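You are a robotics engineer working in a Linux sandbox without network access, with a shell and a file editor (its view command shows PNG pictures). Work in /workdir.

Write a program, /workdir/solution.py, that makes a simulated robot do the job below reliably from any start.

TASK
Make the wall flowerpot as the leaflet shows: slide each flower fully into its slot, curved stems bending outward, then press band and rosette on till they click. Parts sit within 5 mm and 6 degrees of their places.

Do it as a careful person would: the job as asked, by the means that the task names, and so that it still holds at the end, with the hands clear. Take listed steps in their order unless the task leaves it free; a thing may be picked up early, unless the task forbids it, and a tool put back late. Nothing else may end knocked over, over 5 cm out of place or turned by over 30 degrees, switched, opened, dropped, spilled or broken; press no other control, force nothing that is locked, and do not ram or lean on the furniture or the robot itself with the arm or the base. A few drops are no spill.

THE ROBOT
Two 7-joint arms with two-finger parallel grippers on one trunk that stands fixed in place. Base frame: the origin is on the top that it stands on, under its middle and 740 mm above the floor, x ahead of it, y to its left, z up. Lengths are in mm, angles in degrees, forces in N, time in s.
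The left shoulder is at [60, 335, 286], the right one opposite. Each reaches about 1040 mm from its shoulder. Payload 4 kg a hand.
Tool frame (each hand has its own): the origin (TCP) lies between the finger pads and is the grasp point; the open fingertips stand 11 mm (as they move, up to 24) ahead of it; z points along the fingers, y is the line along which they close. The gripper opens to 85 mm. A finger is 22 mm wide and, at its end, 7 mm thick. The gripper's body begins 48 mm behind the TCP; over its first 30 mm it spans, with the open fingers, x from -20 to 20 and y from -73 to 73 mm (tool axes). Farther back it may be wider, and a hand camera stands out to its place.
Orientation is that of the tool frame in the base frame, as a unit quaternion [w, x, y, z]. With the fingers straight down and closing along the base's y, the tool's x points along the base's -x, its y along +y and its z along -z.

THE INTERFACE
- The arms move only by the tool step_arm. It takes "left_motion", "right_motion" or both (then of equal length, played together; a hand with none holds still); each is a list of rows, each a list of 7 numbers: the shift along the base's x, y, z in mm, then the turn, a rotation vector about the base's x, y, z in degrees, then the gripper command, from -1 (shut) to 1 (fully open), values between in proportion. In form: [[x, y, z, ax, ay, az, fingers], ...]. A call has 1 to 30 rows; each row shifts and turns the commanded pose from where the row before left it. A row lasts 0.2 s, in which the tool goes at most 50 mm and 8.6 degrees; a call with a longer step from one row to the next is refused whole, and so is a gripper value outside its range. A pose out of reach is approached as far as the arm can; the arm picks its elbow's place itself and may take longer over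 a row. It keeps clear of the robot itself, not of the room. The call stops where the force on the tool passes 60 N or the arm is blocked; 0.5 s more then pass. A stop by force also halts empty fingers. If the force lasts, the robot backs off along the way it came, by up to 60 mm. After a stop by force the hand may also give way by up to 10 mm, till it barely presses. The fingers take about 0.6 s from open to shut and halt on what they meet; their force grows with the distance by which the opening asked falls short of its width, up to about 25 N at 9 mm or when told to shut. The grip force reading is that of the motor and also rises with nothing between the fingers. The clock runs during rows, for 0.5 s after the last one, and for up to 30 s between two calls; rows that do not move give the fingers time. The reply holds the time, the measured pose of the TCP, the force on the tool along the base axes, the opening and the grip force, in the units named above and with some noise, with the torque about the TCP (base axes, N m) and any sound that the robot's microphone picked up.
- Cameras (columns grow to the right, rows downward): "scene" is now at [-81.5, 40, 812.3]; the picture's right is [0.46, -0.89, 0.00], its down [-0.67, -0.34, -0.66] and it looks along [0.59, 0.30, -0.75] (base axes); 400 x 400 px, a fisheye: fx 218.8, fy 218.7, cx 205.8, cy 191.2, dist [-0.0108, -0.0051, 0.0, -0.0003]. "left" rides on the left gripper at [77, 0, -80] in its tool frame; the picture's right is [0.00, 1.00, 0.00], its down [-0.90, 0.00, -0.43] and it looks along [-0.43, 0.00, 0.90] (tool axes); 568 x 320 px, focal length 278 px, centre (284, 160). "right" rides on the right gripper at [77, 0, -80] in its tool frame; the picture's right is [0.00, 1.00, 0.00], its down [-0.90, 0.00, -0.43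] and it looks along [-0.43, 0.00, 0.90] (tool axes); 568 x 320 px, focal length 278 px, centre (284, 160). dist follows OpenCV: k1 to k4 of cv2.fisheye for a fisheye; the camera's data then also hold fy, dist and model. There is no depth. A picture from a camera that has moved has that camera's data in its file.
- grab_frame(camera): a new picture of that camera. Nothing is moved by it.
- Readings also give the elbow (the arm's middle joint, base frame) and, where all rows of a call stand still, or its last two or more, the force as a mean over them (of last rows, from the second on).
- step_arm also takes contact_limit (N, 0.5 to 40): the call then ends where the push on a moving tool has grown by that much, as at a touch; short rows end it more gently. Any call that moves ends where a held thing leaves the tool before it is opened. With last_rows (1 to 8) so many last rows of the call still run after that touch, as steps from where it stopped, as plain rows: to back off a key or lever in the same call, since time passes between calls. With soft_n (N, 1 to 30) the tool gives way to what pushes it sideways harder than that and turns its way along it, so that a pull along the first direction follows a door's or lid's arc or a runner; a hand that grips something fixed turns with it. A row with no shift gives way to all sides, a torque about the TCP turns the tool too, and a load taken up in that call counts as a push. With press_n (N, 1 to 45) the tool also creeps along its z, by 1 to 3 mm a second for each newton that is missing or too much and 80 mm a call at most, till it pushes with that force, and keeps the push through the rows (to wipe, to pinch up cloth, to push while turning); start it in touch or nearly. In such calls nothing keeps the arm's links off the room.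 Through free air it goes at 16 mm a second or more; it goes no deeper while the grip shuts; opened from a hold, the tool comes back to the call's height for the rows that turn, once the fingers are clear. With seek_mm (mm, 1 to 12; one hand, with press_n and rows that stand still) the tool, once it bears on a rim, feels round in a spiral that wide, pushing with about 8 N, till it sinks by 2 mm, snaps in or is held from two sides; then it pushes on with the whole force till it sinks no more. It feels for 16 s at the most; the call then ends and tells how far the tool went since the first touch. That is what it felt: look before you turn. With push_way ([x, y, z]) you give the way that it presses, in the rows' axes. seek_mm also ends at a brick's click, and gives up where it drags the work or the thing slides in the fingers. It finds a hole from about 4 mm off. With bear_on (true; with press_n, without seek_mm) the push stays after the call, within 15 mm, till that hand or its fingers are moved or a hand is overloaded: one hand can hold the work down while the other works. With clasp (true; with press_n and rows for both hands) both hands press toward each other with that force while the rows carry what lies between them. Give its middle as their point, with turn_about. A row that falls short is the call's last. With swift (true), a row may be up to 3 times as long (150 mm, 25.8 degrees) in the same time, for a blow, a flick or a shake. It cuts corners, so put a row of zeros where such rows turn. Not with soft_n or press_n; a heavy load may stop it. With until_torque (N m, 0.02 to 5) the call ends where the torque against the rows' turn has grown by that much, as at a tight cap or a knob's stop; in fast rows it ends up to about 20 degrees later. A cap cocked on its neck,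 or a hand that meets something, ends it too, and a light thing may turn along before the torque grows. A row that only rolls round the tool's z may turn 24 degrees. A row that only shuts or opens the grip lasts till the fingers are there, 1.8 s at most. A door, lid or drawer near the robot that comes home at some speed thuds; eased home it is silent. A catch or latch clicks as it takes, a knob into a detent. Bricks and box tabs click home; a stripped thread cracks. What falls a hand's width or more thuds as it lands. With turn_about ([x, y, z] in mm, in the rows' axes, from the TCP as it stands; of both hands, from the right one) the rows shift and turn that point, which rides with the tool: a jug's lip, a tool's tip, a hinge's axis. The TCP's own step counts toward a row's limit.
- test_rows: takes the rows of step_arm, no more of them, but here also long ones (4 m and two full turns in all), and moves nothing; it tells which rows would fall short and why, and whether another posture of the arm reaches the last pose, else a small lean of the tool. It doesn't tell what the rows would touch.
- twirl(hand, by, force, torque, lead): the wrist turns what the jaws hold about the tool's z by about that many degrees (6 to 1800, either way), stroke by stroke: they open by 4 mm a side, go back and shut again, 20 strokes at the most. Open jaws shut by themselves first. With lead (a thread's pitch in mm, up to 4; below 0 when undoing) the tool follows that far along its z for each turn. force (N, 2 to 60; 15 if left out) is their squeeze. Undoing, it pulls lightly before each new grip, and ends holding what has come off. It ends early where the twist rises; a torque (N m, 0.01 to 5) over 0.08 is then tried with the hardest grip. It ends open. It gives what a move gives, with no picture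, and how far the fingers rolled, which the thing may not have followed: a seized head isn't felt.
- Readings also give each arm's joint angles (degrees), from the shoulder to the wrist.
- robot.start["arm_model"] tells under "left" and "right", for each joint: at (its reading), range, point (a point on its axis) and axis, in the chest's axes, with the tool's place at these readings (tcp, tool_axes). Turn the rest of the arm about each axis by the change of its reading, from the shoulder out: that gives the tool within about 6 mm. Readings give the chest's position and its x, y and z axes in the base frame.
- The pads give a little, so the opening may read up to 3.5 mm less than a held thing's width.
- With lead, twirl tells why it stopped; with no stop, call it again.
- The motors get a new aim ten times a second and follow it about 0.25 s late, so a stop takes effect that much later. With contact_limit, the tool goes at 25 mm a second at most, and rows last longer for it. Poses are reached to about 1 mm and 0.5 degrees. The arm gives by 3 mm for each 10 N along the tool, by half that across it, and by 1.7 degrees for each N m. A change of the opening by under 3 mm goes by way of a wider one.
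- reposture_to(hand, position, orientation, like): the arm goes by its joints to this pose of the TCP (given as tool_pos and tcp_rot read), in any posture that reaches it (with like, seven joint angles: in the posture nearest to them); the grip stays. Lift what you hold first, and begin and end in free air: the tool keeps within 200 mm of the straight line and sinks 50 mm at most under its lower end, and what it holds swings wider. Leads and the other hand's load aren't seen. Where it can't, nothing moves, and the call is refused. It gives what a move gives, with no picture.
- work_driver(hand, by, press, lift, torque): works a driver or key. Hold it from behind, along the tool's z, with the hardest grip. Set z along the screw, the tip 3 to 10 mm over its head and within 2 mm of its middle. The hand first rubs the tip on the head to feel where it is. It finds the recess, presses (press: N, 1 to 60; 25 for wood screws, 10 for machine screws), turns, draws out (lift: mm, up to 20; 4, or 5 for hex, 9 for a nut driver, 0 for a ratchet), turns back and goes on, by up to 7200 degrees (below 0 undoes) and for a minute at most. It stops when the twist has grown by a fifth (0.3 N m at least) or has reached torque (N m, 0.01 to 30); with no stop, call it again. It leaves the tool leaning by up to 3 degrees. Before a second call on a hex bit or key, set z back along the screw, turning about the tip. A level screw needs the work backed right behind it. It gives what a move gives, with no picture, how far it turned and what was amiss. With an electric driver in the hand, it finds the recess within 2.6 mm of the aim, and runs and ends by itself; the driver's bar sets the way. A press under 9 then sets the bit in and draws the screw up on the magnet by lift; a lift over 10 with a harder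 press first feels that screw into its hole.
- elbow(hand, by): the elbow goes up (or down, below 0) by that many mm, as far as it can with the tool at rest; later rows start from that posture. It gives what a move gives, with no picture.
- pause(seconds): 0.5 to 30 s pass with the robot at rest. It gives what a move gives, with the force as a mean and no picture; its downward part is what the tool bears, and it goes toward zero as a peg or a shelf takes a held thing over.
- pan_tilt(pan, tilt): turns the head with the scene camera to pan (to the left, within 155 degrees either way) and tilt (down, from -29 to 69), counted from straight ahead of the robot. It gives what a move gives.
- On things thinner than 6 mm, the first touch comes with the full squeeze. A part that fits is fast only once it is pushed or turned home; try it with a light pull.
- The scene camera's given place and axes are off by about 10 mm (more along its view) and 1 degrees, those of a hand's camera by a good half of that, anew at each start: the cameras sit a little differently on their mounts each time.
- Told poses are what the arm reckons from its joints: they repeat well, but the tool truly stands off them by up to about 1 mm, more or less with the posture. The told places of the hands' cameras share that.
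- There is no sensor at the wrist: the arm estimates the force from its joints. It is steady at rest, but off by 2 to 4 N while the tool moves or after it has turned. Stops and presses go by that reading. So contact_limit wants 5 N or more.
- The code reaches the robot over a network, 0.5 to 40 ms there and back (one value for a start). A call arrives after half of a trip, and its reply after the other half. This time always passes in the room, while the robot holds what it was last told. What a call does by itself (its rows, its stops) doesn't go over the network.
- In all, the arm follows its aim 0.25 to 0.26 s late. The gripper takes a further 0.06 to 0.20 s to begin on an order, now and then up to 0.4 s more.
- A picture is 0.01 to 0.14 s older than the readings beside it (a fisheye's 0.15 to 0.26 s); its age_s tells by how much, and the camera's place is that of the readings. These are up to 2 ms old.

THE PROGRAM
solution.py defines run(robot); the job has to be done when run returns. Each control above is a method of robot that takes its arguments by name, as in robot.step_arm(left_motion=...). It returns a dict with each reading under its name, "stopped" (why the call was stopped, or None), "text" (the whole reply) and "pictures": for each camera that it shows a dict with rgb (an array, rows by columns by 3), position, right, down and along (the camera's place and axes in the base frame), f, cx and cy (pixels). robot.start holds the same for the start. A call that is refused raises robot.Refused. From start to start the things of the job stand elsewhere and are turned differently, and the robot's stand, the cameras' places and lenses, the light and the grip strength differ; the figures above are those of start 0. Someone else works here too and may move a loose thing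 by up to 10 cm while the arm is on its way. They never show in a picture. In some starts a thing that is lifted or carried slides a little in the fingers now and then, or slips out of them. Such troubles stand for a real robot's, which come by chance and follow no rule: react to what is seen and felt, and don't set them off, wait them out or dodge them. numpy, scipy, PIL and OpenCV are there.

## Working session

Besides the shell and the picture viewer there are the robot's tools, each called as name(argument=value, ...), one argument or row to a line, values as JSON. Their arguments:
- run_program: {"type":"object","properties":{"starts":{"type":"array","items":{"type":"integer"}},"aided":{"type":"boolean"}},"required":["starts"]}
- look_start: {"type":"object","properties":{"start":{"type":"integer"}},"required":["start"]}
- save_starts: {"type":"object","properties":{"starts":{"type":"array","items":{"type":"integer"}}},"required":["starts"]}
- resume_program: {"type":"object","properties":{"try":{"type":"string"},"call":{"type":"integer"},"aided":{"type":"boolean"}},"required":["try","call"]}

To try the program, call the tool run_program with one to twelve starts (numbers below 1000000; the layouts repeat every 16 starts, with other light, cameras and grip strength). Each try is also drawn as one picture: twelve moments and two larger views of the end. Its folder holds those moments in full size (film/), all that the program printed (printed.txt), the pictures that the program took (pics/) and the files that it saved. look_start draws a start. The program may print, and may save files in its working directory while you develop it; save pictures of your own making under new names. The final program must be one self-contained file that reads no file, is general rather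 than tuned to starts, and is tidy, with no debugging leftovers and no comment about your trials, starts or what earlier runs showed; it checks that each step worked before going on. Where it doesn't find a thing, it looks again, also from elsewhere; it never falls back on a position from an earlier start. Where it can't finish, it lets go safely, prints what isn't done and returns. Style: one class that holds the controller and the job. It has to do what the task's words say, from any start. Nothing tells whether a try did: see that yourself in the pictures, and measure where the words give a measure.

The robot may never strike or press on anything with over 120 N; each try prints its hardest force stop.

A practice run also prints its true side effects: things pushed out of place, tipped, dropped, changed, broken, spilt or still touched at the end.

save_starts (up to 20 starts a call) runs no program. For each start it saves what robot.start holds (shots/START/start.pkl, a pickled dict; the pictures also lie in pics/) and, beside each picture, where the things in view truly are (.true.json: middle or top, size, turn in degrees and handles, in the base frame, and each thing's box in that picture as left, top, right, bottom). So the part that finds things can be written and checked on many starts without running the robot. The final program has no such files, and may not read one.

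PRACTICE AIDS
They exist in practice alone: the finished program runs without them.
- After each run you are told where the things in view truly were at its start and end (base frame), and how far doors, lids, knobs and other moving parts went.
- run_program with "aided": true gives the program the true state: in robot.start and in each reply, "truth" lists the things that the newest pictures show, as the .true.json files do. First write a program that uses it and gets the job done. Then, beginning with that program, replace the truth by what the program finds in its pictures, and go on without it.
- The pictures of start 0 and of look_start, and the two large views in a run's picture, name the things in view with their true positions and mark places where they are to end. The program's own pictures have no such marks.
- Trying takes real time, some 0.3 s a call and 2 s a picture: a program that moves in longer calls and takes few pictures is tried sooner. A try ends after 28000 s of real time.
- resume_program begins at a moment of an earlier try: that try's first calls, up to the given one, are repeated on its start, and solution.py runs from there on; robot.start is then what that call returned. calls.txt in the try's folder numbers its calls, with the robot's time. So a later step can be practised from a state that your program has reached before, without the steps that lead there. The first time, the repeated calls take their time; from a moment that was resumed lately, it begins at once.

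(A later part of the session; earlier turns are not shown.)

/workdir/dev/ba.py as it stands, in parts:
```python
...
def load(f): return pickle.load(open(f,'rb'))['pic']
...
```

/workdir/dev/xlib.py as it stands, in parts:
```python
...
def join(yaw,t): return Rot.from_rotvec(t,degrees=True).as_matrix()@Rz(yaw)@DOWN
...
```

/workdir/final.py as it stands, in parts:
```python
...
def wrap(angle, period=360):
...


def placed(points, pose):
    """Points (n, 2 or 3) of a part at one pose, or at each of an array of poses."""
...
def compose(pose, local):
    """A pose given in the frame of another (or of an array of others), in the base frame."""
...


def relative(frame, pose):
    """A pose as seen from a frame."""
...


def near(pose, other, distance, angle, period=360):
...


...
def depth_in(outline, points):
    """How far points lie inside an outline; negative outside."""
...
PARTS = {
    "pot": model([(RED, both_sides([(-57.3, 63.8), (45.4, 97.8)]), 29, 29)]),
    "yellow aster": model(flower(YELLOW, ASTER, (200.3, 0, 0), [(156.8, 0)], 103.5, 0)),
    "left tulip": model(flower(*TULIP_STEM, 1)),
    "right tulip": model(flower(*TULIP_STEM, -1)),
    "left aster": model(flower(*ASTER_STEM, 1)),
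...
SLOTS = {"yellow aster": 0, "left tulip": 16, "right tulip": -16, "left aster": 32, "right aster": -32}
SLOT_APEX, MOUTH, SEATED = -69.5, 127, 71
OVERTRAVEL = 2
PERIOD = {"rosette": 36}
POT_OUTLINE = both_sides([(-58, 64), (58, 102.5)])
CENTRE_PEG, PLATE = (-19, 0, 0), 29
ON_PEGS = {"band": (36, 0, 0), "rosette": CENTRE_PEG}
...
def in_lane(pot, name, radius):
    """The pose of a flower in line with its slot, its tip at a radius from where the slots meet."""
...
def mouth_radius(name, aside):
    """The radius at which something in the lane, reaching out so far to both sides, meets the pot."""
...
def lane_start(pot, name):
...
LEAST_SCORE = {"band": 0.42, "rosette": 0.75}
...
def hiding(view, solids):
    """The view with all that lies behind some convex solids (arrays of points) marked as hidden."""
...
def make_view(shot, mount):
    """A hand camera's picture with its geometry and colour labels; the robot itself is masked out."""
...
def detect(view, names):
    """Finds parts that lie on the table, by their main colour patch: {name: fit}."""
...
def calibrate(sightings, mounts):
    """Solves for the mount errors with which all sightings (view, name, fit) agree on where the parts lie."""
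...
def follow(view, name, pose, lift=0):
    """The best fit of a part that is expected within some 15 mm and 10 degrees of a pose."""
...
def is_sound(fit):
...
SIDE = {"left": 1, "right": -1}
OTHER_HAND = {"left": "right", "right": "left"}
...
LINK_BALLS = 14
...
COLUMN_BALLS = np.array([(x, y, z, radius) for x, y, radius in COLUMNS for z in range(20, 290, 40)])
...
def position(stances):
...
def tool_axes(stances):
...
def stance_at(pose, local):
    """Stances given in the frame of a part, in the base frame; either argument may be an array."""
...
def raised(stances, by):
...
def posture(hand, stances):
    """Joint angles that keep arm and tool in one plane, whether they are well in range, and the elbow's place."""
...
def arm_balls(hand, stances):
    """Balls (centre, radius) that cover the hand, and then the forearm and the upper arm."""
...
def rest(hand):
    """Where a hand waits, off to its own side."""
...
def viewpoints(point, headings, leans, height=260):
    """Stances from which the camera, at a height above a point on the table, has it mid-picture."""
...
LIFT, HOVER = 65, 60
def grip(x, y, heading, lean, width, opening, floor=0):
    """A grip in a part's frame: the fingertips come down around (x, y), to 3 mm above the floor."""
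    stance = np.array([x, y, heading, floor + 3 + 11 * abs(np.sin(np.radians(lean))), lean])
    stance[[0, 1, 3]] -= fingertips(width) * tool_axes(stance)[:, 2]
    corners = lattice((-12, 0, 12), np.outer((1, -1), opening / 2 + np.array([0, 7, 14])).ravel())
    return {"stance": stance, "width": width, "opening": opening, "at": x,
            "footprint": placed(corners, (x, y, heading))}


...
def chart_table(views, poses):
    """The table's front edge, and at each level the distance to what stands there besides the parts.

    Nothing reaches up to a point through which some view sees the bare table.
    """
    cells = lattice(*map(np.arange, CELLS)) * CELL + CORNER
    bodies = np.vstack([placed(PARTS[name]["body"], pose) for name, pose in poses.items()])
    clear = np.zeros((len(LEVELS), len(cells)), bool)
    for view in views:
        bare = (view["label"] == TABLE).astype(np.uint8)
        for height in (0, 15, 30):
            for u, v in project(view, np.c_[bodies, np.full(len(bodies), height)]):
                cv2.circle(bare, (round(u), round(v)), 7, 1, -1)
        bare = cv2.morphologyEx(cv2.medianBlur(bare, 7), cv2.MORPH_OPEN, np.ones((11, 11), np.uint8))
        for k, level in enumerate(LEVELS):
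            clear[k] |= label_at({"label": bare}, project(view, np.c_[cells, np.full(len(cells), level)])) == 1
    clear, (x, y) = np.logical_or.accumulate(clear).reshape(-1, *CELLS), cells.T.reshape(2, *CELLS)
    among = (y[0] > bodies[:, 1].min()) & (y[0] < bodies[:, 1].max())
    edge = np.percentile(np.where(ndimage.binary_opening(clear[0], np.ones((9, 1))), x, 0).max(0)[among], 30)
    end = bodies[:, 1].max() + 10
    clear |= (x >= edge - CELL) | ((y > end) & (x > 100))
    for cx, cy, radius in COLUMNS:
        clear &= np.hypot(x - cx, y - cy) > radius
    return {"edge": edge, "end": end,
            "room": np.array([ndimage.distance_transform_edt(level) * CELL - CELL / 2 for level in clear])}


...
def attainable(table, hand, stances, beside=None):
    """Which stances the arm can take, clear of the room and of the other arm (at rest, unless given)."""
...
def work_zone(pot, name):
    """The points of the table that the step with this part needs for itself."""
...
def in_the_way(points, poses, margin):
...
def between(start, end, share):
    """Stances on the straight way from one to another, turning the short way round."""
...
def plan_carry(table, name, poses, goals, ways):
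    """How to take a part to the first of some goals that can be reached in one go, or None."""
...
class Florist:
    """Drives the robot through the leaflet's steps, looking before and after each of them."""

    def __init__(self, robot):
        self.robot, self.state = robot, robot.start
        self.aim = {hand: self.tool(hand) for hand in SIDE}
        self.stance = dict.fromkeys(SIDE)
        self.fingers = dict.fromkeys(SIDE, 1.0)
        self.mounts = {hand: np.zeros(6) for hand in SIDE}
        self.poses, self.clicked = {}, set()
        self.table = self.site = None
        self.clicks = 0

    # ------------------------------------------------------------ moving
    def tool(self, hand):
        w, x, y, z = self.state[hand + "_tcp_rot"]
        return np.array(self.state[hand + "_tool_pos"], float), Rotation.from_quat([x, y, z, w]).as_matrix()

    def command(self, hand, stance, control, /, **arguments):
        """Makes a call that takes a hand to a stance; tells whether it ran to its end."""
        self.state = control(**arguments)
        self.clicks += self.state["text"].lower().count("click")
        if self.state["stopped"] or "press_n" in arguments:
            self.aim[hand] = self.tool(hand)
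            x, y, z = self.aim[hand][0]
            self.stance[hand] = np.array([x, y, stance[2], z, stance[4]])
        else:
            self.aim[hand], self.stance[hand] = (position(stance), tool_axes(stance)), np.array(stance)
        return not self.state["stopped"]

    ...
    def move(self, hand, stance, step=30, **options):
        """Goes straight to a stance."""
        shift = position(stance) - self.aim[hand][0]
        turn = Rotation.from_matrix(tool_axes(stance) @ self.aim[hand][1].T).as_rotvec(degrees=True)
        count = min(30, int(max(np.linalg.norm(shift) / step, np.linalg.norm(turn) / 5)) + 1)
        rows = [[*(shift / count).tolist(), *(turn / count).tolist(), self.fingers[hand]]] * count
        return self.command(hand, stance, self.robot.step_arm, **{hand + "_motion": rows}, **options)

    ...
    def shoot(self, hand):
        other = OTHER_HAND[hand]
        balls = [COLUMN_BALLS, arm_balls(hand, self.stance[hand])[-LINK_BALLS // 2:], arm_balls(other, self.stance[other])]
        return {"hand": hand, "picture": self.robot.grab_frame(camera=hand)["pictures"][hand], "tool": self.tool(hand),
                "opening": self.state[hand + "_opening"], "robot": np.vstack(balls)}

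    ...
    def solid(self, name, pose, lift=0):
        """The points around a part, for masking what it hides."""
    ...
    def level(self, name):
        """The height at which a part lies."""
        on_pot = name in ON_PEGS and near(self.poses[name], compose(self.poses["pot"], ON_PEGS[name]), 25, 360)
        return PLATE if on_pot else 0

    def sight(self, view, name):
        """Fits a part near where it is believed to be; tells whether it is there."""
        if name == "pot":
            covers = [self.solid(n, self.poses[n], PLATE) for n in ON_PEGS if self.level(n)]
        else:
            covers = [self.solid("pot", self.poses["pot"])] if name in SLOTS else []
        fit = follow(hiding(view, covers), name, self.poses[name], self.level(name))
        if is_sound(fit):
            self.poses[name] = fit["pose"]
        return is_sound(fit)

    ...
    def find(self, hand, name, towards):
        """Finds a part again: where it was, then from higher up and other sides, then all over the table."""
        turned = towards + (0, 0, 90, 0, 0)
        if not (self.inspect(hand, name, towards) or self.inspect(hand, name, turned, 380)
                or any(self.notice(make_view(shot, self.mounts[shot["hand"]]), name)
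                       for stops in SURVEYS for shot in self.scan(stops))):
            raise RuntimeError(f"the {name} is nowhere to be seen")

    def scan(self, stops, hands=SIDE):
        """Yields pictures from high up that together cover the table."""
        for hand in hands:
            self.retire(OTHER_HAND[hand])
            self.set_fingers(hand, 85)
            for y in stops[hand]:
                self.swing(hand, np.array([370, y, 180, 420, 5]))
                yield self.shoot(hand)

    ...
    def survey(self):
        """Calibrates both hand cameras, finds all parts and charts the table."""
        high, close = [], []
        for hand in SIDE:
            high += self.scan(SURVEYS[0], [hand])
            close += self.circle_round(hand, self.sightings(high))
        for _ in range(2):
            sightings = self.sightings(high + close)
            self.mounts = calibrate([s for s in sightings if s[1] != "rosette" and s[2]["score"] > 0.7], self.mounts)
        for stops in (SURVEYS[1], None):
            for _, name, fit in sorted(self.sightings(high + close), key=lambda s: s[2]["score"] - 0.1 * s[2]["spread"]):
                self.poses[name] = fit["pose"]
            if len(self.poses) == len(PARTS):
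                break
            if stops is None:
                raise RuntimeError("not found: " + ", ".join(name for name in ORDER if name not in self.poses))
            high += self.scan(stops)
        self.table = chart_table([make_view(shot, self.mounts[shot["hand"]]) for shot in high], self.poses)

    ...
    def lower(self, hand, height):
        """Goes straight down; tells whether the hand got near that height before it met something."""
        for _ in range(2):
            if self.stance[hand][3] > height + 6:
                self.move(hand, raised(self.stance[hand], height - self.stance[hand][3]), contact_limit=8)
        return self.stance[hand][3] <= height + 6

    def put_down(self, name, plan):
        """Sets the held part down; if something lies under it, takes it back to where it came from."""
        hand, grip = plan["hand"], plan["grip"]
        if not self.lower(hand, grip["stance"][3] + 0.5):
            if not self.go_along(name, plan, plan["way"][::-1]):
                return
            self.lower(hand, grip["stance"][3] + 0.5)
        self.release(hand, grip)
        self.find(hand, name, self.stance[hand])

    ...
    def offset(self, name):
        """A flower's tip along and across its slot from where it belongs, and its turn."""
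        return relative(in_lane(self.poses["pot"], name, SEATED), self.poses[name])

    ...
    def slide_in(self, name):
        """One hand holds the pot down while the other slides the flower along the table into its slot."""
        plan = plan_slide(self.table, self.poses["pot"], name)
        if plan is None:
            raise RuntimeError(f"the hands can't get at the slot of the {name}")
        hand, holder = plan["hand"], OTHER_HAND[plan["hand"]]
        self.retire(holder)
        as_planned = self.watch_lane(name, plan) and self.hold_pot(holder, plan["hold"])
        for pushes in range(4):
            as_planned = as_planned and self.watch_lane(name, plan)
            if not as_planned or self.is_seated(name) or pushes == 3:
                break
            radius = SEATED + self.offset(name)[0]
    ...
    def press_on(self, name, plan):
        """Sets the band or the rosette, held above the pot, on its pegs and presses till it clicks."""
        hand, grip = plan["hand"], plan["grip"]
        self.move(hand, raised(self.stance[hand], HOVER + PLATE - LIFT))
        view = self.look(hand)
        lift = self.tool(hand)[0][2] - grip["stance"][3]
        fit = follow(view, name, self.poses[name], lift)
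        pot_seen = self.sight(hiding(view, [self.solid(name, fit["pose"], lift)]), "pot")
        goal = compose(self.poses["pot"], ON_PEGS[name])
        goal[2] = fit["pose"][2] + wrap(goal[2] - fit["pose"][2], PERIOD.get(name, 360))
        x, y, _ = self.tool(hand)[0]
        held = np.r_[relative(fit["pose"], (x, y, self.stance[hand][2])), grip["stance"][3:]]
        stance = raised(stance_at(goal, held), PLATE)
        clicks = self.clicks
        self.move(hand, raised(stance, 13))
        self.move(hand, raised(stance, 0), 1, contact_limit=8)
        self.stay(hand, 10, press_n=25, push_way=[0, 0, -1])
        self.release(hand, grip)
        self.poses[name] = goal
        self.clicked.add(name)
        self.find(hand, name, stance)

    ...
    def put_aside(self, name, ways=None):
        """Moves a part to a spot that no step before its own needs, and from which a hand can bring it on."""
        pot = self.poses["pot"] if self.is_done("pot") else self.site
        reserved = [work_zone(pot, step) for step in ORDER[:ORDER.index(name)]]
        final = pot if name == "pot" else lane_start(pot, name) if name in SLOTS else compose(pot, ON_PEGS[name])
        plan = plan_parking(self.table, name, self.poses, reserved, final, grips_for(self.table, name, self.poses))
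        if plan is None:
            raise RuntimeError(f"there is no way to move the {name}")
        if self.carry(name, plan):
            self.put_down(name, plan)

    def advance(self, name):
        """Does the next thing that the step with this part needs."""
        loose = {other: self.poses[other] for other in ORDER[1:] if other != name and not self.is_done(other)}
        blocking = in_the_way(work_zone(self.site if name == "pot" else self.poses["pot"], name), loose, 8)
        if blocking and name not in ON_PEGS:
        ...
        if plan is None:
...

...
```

```bash
cd /workdir && cp -r src /tmp/src_v1 && cat > src/e_job.py <<'E'


# ---------------------------------------------------------------- the job

ORDER = list(PARTS)
SURVEYS = ({"left": (160, 480, 800), "right": (-480, -160, 160)}, {"left": (0, 320, 640), "right": (-640, -320, 0)})
MOST_STEPS = 80


class Florist:
    """Drives the robot through the leaflet's steps, looking before and after each of them.

    A step that goes wrong raises InterruptedError: the hands let go, and the job is planned anew from
    what is seen then. LookupError means that a part, or a way to go on, can't be found.
    """

    def __init__(self, robot):
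        self.robot, self.state = robot, robot.start
        self.stance = {hand: stance_of(*self.tool(hand)) for hand in SIDE}
        self.fingers = dict.fromkeys(SIDE, 1.0)
        self.mounts = {hand: np.zeros(6) for hand in SIDE}
        self.table = self.site = self.load = None
        self.poses, self.doubtful, self.clicked = {}, set(), set()
        self.misses, self.straightened = dict.fromkeys(PARTS, 0), dict.fromkeys(SLOTS, 0)
        self.snapped = self.reviewed = False

    # ------------------------------------------------------------ moving

    def tool(self, hand):
        w, x, y, z = self.state[hand + "_tcp_rot"]
        return np.array(self.state[hand + "_tool_pos"], float), Rotation.from_quat([x, y, z, w]).as_matrix()

    def command(self, hand, stance, control, /, **arguments):
        """Makes a call that takes a hand to a stance; tells whether it ran to its end."""
        self.state = control(**arguments)
        self.snapped |= any(sound in self.state.get("heard", "") for sound in ("snap", "click"))
        elsewhere = self.state["stopped"] or "press_n" in arguments
        self.stance[hand] = stance_of(*self.tool(hand)) if elsewhere else np.array(stance)
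        if self.load and self.load["hand"] == hand:
            self.poses[self.load["name"]] = compose(self.stance[hand][:3], self.load["in_hand"])
        return not self.state["stopped"]

    def swing(self, hand, stance):
        """Goes to a stance by the joints, in the planned posture; later plans avoid one that can't be reached."""
        x, y, z, w = Rotation.from_matrix(tool_axes(stance)).as_quat().tolist()
        try:
            self.command(hand, stance, self.robot.reposture_to, hand=hand, position=position(stance).tolist(),
                         orientation=[w, x, y, z], like=np.clip(posture(hand, stance)[0], -174, 174).tolist())
        except self.robot.Refused:
            if near(self.stance[hand], stance, 150, 60):
                self.move(hand, stance)
        if np.linalg.norm(self.tool(hand)[0] - position(stance)) > 6:
            if self.table and "held thing" not in (self.state["stopped"] or ""):
                self.table["barred"][hand].append(stance)
            self.stance[hand] = stance_of(*self.tool(hand))
            raise InterruptedError(f"the {hand} hand did not get to its place")

    def move(self, hand, stance, step=30, **options):
        """Goes straight to a stance."""
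        shift = position(stance) - position(self.stance[hand])
        turn = Rotation.from_matrix(tool_axes(stance) @ tool_axes(self.stance[hand]).T).as_rotvec(degrees=True)
        count = min(30, int(max(np.linalg.norm(shift) / step, np.linalg.norm(turn) / 5)) + 1)
        rows = [[*(shift / count).tolist(), *(turn / count).tolist(), self.fingers[hand]]] * count
        return self.command(hand, stance, self.robot.step_arm, **{hand + "_motion": rows}, **options)

    def stay(self, hand, rows=1, **options):
        self.command(hand, self.stance[hand], self.robot.step_arm,
                     **{hand + "_motion": [[0] * 6 + [self.fingers[hand]]] * rows}, **options)

    def set_fingers(self, hand, opening):
        order = float(np.clip(opening / 42.5 - 1, -1, 1))
        if order != self.fingers[hand]:
            self.fingers[hand] = order
            self.stay(hand)

    def rise(self, hand):
        """Takes a hand that is low straight up, above all parts. Lifting off something can cut a move short."""
        for _ in range(4):
            if self.stance[hand][3] < 80:
                self.move(hand, raised(self.stance[hand], HOVER))

    def lower(self, hand, height):
        """Goes straight down; tells whether the hand got near that height before it met something."""
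        for _ in range(2):
            if self.stance[hand][3] > height + 6:
                self.move(hand, raised(self.stance[hand], height - self.stance[hand][3]), contact_limit=8)
        return self.stance[hand][3] <= height + 6

    def retire(self, hand):
        self.rise(hand)
        if not np.allclose(self.stance[hand], rest(hand)):
            self.swing(hand, rest(hand))

    def hands(self):
        """Both hands, the one that is out at work first."""
        return sorted(SIDE, key=lambda hand: np.allclose(self.stance[hand], rest(hand)))

    # ------------------------------------------------------------ what is where

    def offset(self, name):
        """A flower's tip along and across its slot from where it belongs, and its turn."""
        return relative(in_lane(self.poses["pot"], name, SEATED), self.poses[name])

    def error(self, name):
        """How far a flower's tip or its middle is from its place."""
        along, across, turn = self.offset(name)
        return np.hypot(max(along, 0), max(abs(across), abs(across + 120 * np.radians(turn))))

    def is_lined_up(self, name):
        along, across, turn = self.offset(name)
        return -8 < along < mouth_radius(name, 6) - SEATED + 22 and abs(across) < 10 and abs(turn) < 7

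    def level(self, name):
        """The height at which a part lies."""
        on_pot = name in ON_PEGS and depth_in(placed(POT_OUTLINE, self.poses["pot"]), self.poses[name][None])[0] > 0
        return PLATE if on_pot else 0

    def riders(self):
        """The parts that stick in the pot or sit on it."""
        return ([name for name in SLOTS if self.is_lined_up(name) and SEATED + self.offset(name)[0] < MOUTH - 10]
                + [name for name in ON_PEGS if name in self.clicked])

    def record(self, name, pose):
        """Takes note of where a part lies; what rides on the pot goes with it."""
        if name == "pot":
            for rider in self.riders():
                self.poses[rider] = compose(pose, relative(self.poses["pot"], self.poses[rider]))
            self.reviewed &= near(pose, self.poses["pot"], 4, 2)
        self.poses[name] = pose

    # ------------------------------------------------------------ seeing

    def shoot(self, hand):
        other = OTHER_HAND[hand]
        own_links = arm_balls(hand, self.stance[hand])[-LINK_BALLS // 2:]
        return {"hand": hand, "picture": self.robot.grab_frame(camera=hand)["pictures"][hand],
                "tool": self.tool(hand), "opening": self.state[hand + "_opening"],
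                "robot": np.vstack([COLUMN_BALLS, own_links, arm_balls(other, self.stance[other])])}

    def look(self, hand):
        return make_view(self.shoot(hand), self.mounts[hand])

    def look_from(self, hand, stance):
        self.swing(hand, stance)
        self.set_fingers(hand, 85)
        return self.look(hand)

    def sight(self, view, name):
        """Fits a part near where it is believed to be; tells whether it is there."""
        if name == "pot":
            covers = [solid(other, self.poses[other], PLATE) for other in self.clicked]
        else:
            covers = [solid("pot", self.poses["pot"])] if name in SLOTS else []
        fit = follow(hiding(view, covers), name, self.poses[name], self.level(name))
        if is_sound(fit):
            self.record(name, fit["pose"])
        return is_sound(fit)

    def notice(self, view, wanted):
        """Takes note of loose parts that have moved; tells whether the wanted one is in view."""
        found = False
        for name, fit in detect(view, ORDER).items():
            if name == wanted and fit["seen"] > 0.7 and fit["score"] > LEAST_SCORE.get(name, 0.65):
                self.record(name, fit["pose"])
                found = True
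            elif (fit["seen"] > 0.9 and fit["score"] > 0.85 and name not in self.riders()
                  and 12 < np.hypot(*(fit["pose"] - self.poses[name])[:2]) < 200):
                self.record(name, fit["pose"])
        return found

    def inspect(self, hand, name, towards, height):
        """Looks at a part from above, from the posture nearest to a stance; tells whether it was seen."""
        middle = placed([PARTS[name]["body"].mean(0)], self.poses[name])[0]
        stances = viewpoints(middle, towards[2] + np.arange(0, 360, 20), (15, 0, 30, -15), height)
        stances = stances[attainable(self.table, hand, stances)]
        if not len(stances):
            return False
        self.retire(OTHER_HAND[hand])
        turn = np.abs(posture(hand, stances)[0][:, 6] - posture(hand, towards)[0][6])
        view = self.look_from(hand, stances[(turn + 2 * np.abs(stances[:, 4] - 15)).argmin()])
        seen = self.sight(view, name)
        if self.notice(view, None if seen else name):
            self.sight(view, name)
            return True
        return seen

    def find(self, hand, name, towards):
        """Finds a part again: where it was, then from higher up and other sides, then all over the table."""
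        looks = ((hand, 0, 260), (hand, 90, 380), (OTHER_HAND[hand], 0, 320), (hand, -90, 320))
        if not (any(self.inspect(looker, name, towards + (0, 0, turn, 0, 0), height) for looker, turn, height in looks)
                or any(self.notice(make_view(shot, self.mounts[shot["hand"]]), name)
                       for stops in SURVEYS for shot in self.scan(stops))):
            raise LookupError(f"the {name} is nowhere to be seen")
        self.doubtful.discard(name)

    def scan(self, stops, hands=SIDE):
        """Yields pictures from high up that together cover the table."""
        for hand in hands:
            self.retire(OTHER_HAND[hand])
            self.set_fingers(hand, 85)
            yield from self.tour(hand, [np.array([370, y, 180, 420, 5.0]) for y in stops[hand]])

    def tour(self, hand, stances):
        """Yields a picture from each of the stances that the hand gets to."""
        for stance in stances:
            with suppress(InterruptedError):
                self.swing(hand, stance)
                yield self.shoot(hand)

    def sightings(self, shots):
        views = [make_view(shot, self.mounts[shot["hand"]]) for shot in shots]
        return [(view, name, fit) for view in views for name, fit in detect(view, ORDER).items()
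                if fit["seen"] > 0.6 and fit["score"] > LEAST_SCORE.get(name, 0.65)]

    def survey(self):
        """Calibrates both hand cameras, finds all parts and charts the table."""
        high, close = [], []
        for hand in SIDE:
            high += self.scan(SURVEYS[0], [hand])
            close += self.tour(hand, ring_of_views(hand, self.sightings(high)))
        for _ in range(2):
            sightings = self.sightings(high + close)
            self.mounts = calibrate([s for s in sightings if s[1] != "rosette" and s[2]["score"] > 0.7], self.mounts)
        self.poses = best_poses(self.sightings(high + close))
        if len(self.poses) < len(PARTS):
            high += self.scan(SURVEYS[1])
            self.poses = best_poses(self.sightings(high + close))
        if len(self.poses) < len(PARTS):
            raise LookupError("not found: " + ", ".join(name for name in ORDER if name not in self.poses))
        self.table = chart_table([make_view(shot, self.mounts[shot["hand"]]) for shot in high], self.poses)

    def review(self):
        """Measures the pot and all that rides on it, as the mean of views from different sides."""
        pot, riders = self.poses["pot"], self.riders()
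        pots, places = [], {name: [] for name in riders}
        for turn, hand in product((0, 180, 90, -90), self.hands()):
            stances = viewpoints(in_lane(pot, "yellow aster", 160), pot[2] + turn + np.array([0, 20, -20]),
                                 (15, 0, 30), 330)
            stances = stances[attainable(self.table, hand, stances)]
            if len(stances) and not (len(pots) >= 2 and all(places.values())) and hand == self.viewer(pot, hand):
                self.retire(OTHER_HAND[hand])
                view = self.look_from(hand, stances[0])
                if not self.sight(view, "pot"):
                    continue
                pots.append(self.poses["pot"])
                for name in riders:
                    if self.sight(view, name):
                        places[name].append(relative(self.poses["pot"], self.poses[name]))
        if pots:
            self.record("pot", mean_pose(pots))
        for name in filter(places.get, riders):
            self.poses[name] = compose(self.poses["pot"], mean_pose(places[name]))
        self.doubtful |= {name for name in riders if not places[name]} if pots else {"pot"}
        self.reviewed = bool(pots)

    # ------------------------------------------------------------ handling

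    def holds(self, hand, grip):
        return abs(self.state[hand + "_opening"] - grip["width"]) < 4.5

    def take(self, hand, name, grip):
        """From above the part, closes the fingers on it where it lies."""
        pose = self.poses[name]
        self.doubtful.add(name)
        self.swing(hand, raised(stance_at(pose, grip["stance"]), HOVER + self.level(name)))
        if not (self.sight(self.look(hand), name) and near(self.poses[name], pose, 15, 10, PERIOD.get(name, 360))):
            raise InterruptedError(f"the {name} is no longer where it was")
        stance = raised(stance_at(self.poses[name], grip["stance"]), self.level(name))
        self.set_fingers(hand, grip["opening"])
        self.move(hand, raised(stance, 26))
        self.misses[name] += 1
        if not self.move(hand, stance, contact_limit=8) and self.stance[hand][3] > stance[3] + 4:
            raise InterruptedError(f"the fingers came down on something at the {name}")
        self.load = {"hand": hand, "name": name, "grip": grip, "in_hand": relative(grip["stance"], (0, 0, 0))}
        self.set_fingers(hand, 0)
        self.check_load()
        self.misses[name] -= 1

    def check_load(self):
        if not self.holds(self.load["hand"], self.load["grip"]):
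            self.misses[self.load["name"]] += 0
            raise InterruptedError(f"the {self.load['name']} is not between the fingers")

    def release(self):
        hand, grip = self.load["hand"], self.load["grip"]
        self.load = None
        self.set_fingers(hand, grip["opening"])
        self.rise(hand)
        self.set_fingers(hand, 85)

    def let_go(self):
        """Sets down what is still held, and takes both hands clear of the parts."""
        if self.load:
            if self.holds(self.load["hand"], self.load["grip"]):
                self.lower(self.load["hand"], self.load["grip"]["stance"][3] + 0.5)
            self.release()
        for hand in SIDE:
            self.rise(hand)
            self.set_fingers(hand, 85)

    def carry(self, name, plan):
        """Picks a part up and takes it along the planned way; tells whether it still lay where that starts."""
        hand, planned = plan["hand"], self.poses[name]
        self.find(hand, name, plan["way"][0])
        if not near(self.poses[name], planned, 12, 8, PERIOD.get(name, 360)):
            return False
        self.retire(OTHER_HAND[hand])
        self.take(hand, name, plan["grip"])
        self.go_along(hand, plan["way"])
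        return True

    def go_along(self, hand, way):
        """Lifts the held part and takes it along a way."""
        self.move(hand, raised(self.stance[hand], way[0, 3] - self.stance[hand][3]), 12)
        self.check_load()
        for start, end in zip(way, way[1:]):
            count = int(np.ceil(max(np.hypot(*(end - start)[:2]) / 130, abs(wrap(end[2] - start[2])) / 45)))
            for stance in between(start, end, np.arange(1, count + 1) / max(count, 1)):
                self.swing(hand, stance)
                self.check_load()

    def take_back(self, plan, reason):
        self.go_along(plan["hand"], plan["way"][::-1])
        self.doubtful |= set(in_the_way(placed(PARTS[self.load["name"]]["body"], plan["goal"]), self.poses, 110))
        raise InterruptedError(reason)

    def put_down(self, name, plan):
        """Sets the held part down; if something lies under it, takes it back to where it came from."""
        hand = plan["hand"]
        if not self.lower(hand, plan["grip"]["stance"][3] + 0.5):
            self.take_back(plan, f"there is something under the {name}")
        self.release()
        self.find(hand, name, self.stance[hand])

    def hold_pot(self, hand, stance):
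        """Presses the pot down with the fingertips and keeps it so."""
        pose = self.poses["pot"]
        self.set_fingers(hand, 60)
        self.swing(hand, raised(stance, HOVER))
        if not (self.sight(self.look(hand), "pot") and near(self.poses["pot"], pose, 8, 5)):
            raise InterruptedError("the pot is no longer where it was")
        self.move(hand, raised(stance, 12))
        self.move(hand, raised(stance, -2), 2, contact_limit=6)
        self.stay(hand, 6, press_n=10, push_way=[0, 0, -1], bear_on=True)
        if abs(self.stance[hand][3] - stance[3]) > 5:
            raise InterruptedError("the fingertips do not rest on the pot")

    def watch_lane(self, name, plan):
        """Measures the pot and the flower in its lane, and checks that both are as the plan expects."""
        pot = self.poses["pot"]
        view = self.look_from(plan["hand"], plan["view"])
        if not (self.sight(view, "pot") and self.sight(view, name) and near(self.poses["pot"], pot, 10, 5)
                and self.is_lined_up(name)):
            raise InterruptedError(f"the {name} is not in line with its slot")

    def push(self, hand, name, grip, radius):
        """Grips a flower that lies in its lane, turns it into line and slides its tip to a radius."""
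        self.take(hand, name, grip)
        pot = self.poses["pot"]
        in_line, goal = (raised(stance_at(in_lane(pot, name, r), grip["stance"]), 0.3)
                         for r in (SEATED + self.offset(name)[0], radius))
        self.move(hand, in_line, 3)
        self.move(hand, goal, 3, contact_limit=9)
        self.release()

    def slide_in(self, name):
        """One hand holds the pot down while the other slides the flower along the table into its slot."""
        plan = self.planned(plan_slide, self.poses["pot"], name)
        if plan is None:
            raise LookupError(f"the hands can't get at the slot of the {name}")
        hand, holder = plan["hand"], OTHER_HAND[plan["hand"]]
        deepest = max(mouth_radius(name, 14) + 14 - plan["shank"]["at"], SEATED - OVERTRAVEL)
        self.reviewed = False
        self.doubtful |= {"pot", name}
        self.retire(holder)
        self.watch_lane(name, plan)
        self.hold_pot(holder, plan["hold"])
        self.watch_lane(name, plan)
        if SEATED + self.offset(name)[0] > deepest + 15:
            self.push(hand, name, plan["shank"], deepest)
            self.watch_lane(name, plan)
        if self.offset(name)[0] > 2:
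            self.push(hand, name, plan["neck"], SEATED - OVERTRAVEL)
            self.watch_lane(name, plan)
        self.retire(holder)
        self.doubtful -= {"pot", name}

    def straighten(self, name):
        """Sets a flower that is in its slot exactly in its place."""
        self.straightened[name] += 1
        ways = [way for way in self.planned(grips_for, name, self.poses) or [] if way[1]["at"] > 100]
        if ways:
            hand, grip, _ = ways[0]
            self.reviewed = False
            self.retire(OTHER_HAND[hand])
            self.set_fingers(hand, 85)
            self.push(hand, name, grip, SEATED)
            self.doubtful.discard(name)

    def aim_at_pegs(self, name, plan):
        """Looks at the held part and at the pot below it; gives the stance that puts it on its pegs."""
        hand, grip = plan["hand"], plan["grip"]["stance"]
        self.move(hand, raised(self.stance[hand], grip[3] + PLATE + HOVER - self.stance[hand][3]))
        self.check_load()
        view, now = self.look(hand), stance_of(*self.tool(hand))
        fit = follow(view, name, self.poses[name], now[3] - grip[3])
        if not (is_sound(fit) and self.sight(hiding(view, [solid(name, fit["pose"], now[3] - grip[3])]), "pot")
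                and near(self.goal(name), plan["goal"], 20, 10)):
            self.take_back(plan, f"the {name} is not above its pegs")
        self.load["in_hand"] = relative(now, fit["pose"])
        goal = self.goal(name)
        goal[2] = fit["pose"][2] + wrap(goal[2] - fit["pose"][2], PERIOD.get(name, 360))
        return raised(stance_at(goal, np.r_[relative(fit["pose"], now), grip[3:]]), PLATE)

    def press_on(self, name, plan):
        """Sets the band or the rosette, held above the pot, on its pegs and presses till it clicks."""
        hand = plan["hand"]
        self.snapped = self.reviewed = False
        for force in (12, 20, 30):
            stance = self.aim_at_pegs(name, plan)
            self.move(hand, raised(stance, 14))
            self.move(hand, stance, 1, contact_limit=8)
            if not self.snapped:
                self.stay(hand, 8, press_n=force, push_way=[0, 0, -1])
            if self.snapped:
                self.clicked.add(name)
                self.release()
                self.doubtful.discard(name)
                return
        self.take_back(plan, f"the {name} does not click")

    # ------------------------------------------------------------ the steps

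    def planned(self, planner, *arguments):
        """What a planner finds with the usual margins or, failing that, with narrower ones."""
        for leeway in (0, 5, 10):
            plan = planner(dict(self.table, leeway=leeway), *arguments)
            if plan is not None:
                return plan
        return None

    def goal(self, name):
        """Where a part is to be carried."""
        pot = self.poses["pot"] if self.is_in("pot") else self.site
        return lane_start(pot, name) if name in SLOTS else compose(pot, ON_PEGS.get(name, (0, 0, 0)))

    def is_in(self, name):
        if name == "pot":
            return near(self.poses["pot"], self.site, 8, 3) or bool(self.riders())
        return self.is_lined_up(name) and self.offset(name)[0] < 4 if name in SLOTS else name in self.clicked

    def is_crooked(self, name):
        """The bar drops as a flower is straightened again and again, and once the pressing has begun."""
        return self.straightened[name] < 4 and self.error(name) > min(2 + len(self.clicked) + 0.7 * self.straightened[name], 3.5)

    def ways_to_take(self, name):
        """The grips for a part that leave the other parts alone, if there are any; after misses, others first."""
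        ways = self.planned(grips_for, name, self.poses) or []
        ways = [way for way in ways if not way[2]] or ways
        skipped = self.misses[name] // 2 % max(len(ways), 1)
        return ways[skipped:] + ways[:skipped]

    def put_aside(self, name, keep_clear=()):
        """Moves a part to a spot that no step before its own needs, and from which a hand can bring it on."""
        pot = self.poses["pot"] if self.is_in("pot") else self.site
        reserved = [work_zone(pot, step) for step in ORDER[:ORDER.index(name)]] + list(keep_clear)
        plan = self.planned(plan_parking, name, self.poses, reserved, self.goal(name), self.ways_to_take(name))
        if plan is None:
            raise LookupError(f"there is no way to move the {name}")
        if self.carry(name, plan):
            self.put_down(name, plan)

    def bring(self, name):
        """Does the next thing that the step with this part needs."""
        loose = {other: self.poses[other] for other in ORDER[1:] if other != name and other not in self.riders()}
        blocking = in_the_way(work_zone(self.site if name == "pot" else self.poses["pot"], name), loose, 8)
        if blocking and name not in ON_PEGS:
            return self.put_aside(blocking[0])
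        if name in SLOTS and (name in self.riders() or self.is_lined_up(name)):
            return self.slide_in(name)
        ways = self.ways_to_take(name)
        for other in ways[0][2] if ways else ():
            if other in loose and any(not way[2] for way in self.ways_to_take(other)):
                return self.put_aside(other, [placed(ways[0][1]["footprint"], self.poses[name])])
        plan = plan_carry(self.table, name, self.poses, [self.goal(name)], ways)
        if plan is None and not self.planned(can_place, name, self.goal(name)):
            raise LookupError(f"no hand can bring the {name} to its place")
        if plan is None:
            return self.put_aside(name)
        if self.carry(name, plan):
            self.press_on(name, plan) if name in ON_PEGS else self.put_down(name, plan)

    def advance(self):
        """Does what is due next; tells whether there was anything left to do."""
        missing = [name for name in ORDER if not self.is_in(name)]
        crooked = [name for name in SLOTS if self.is_crooked(name)]
        if self.doubtful:
            hand = self.hands()[0]
            self.find(hand, min(self.doubtful, key=ORDER.index), self.stance[hand])
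        elif missing and missing[0] not in ON_PEGS:
            self.bring(missing[0])
        elif not self.reviewed:
            self.review()
        elif crooked:
            for name in crooked:
                self.straighten(name)
        elif missing:
            self.bring(missing[0])
        else:
            return False
        return True

    def work(self):
        for _ in range(MOST_STEPS):
            try:
                if not self.advance():
                    return
            except InterruptedError:
                self.let_go()

    def build(self):
        try:
            self.survey()
            self.site = self.planned(choose_site, self.poses)
            if self.site is None:
                raise LookupError("there is no room to build")
            self.work()
        except (LookupError, InterruptedError, self.robot.Refused) as trouble:
            print("Stopped:", trouble)
        self.let_go()
        for hand in self.hands():
            with suppress(InterruptedError):
                self.retire(hand)
        undone = [name for name in ORDER[1:] if self.site is None or not self.is_in(name)
                  or (name in SLOTS and self.error(name) > 5)]
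        print("Not done: " + ", ".join(undone) if undone else "The flowerpot is finished.")


def run(robot):
    Florist(robot).build()
E
```

```text
(no output)
```

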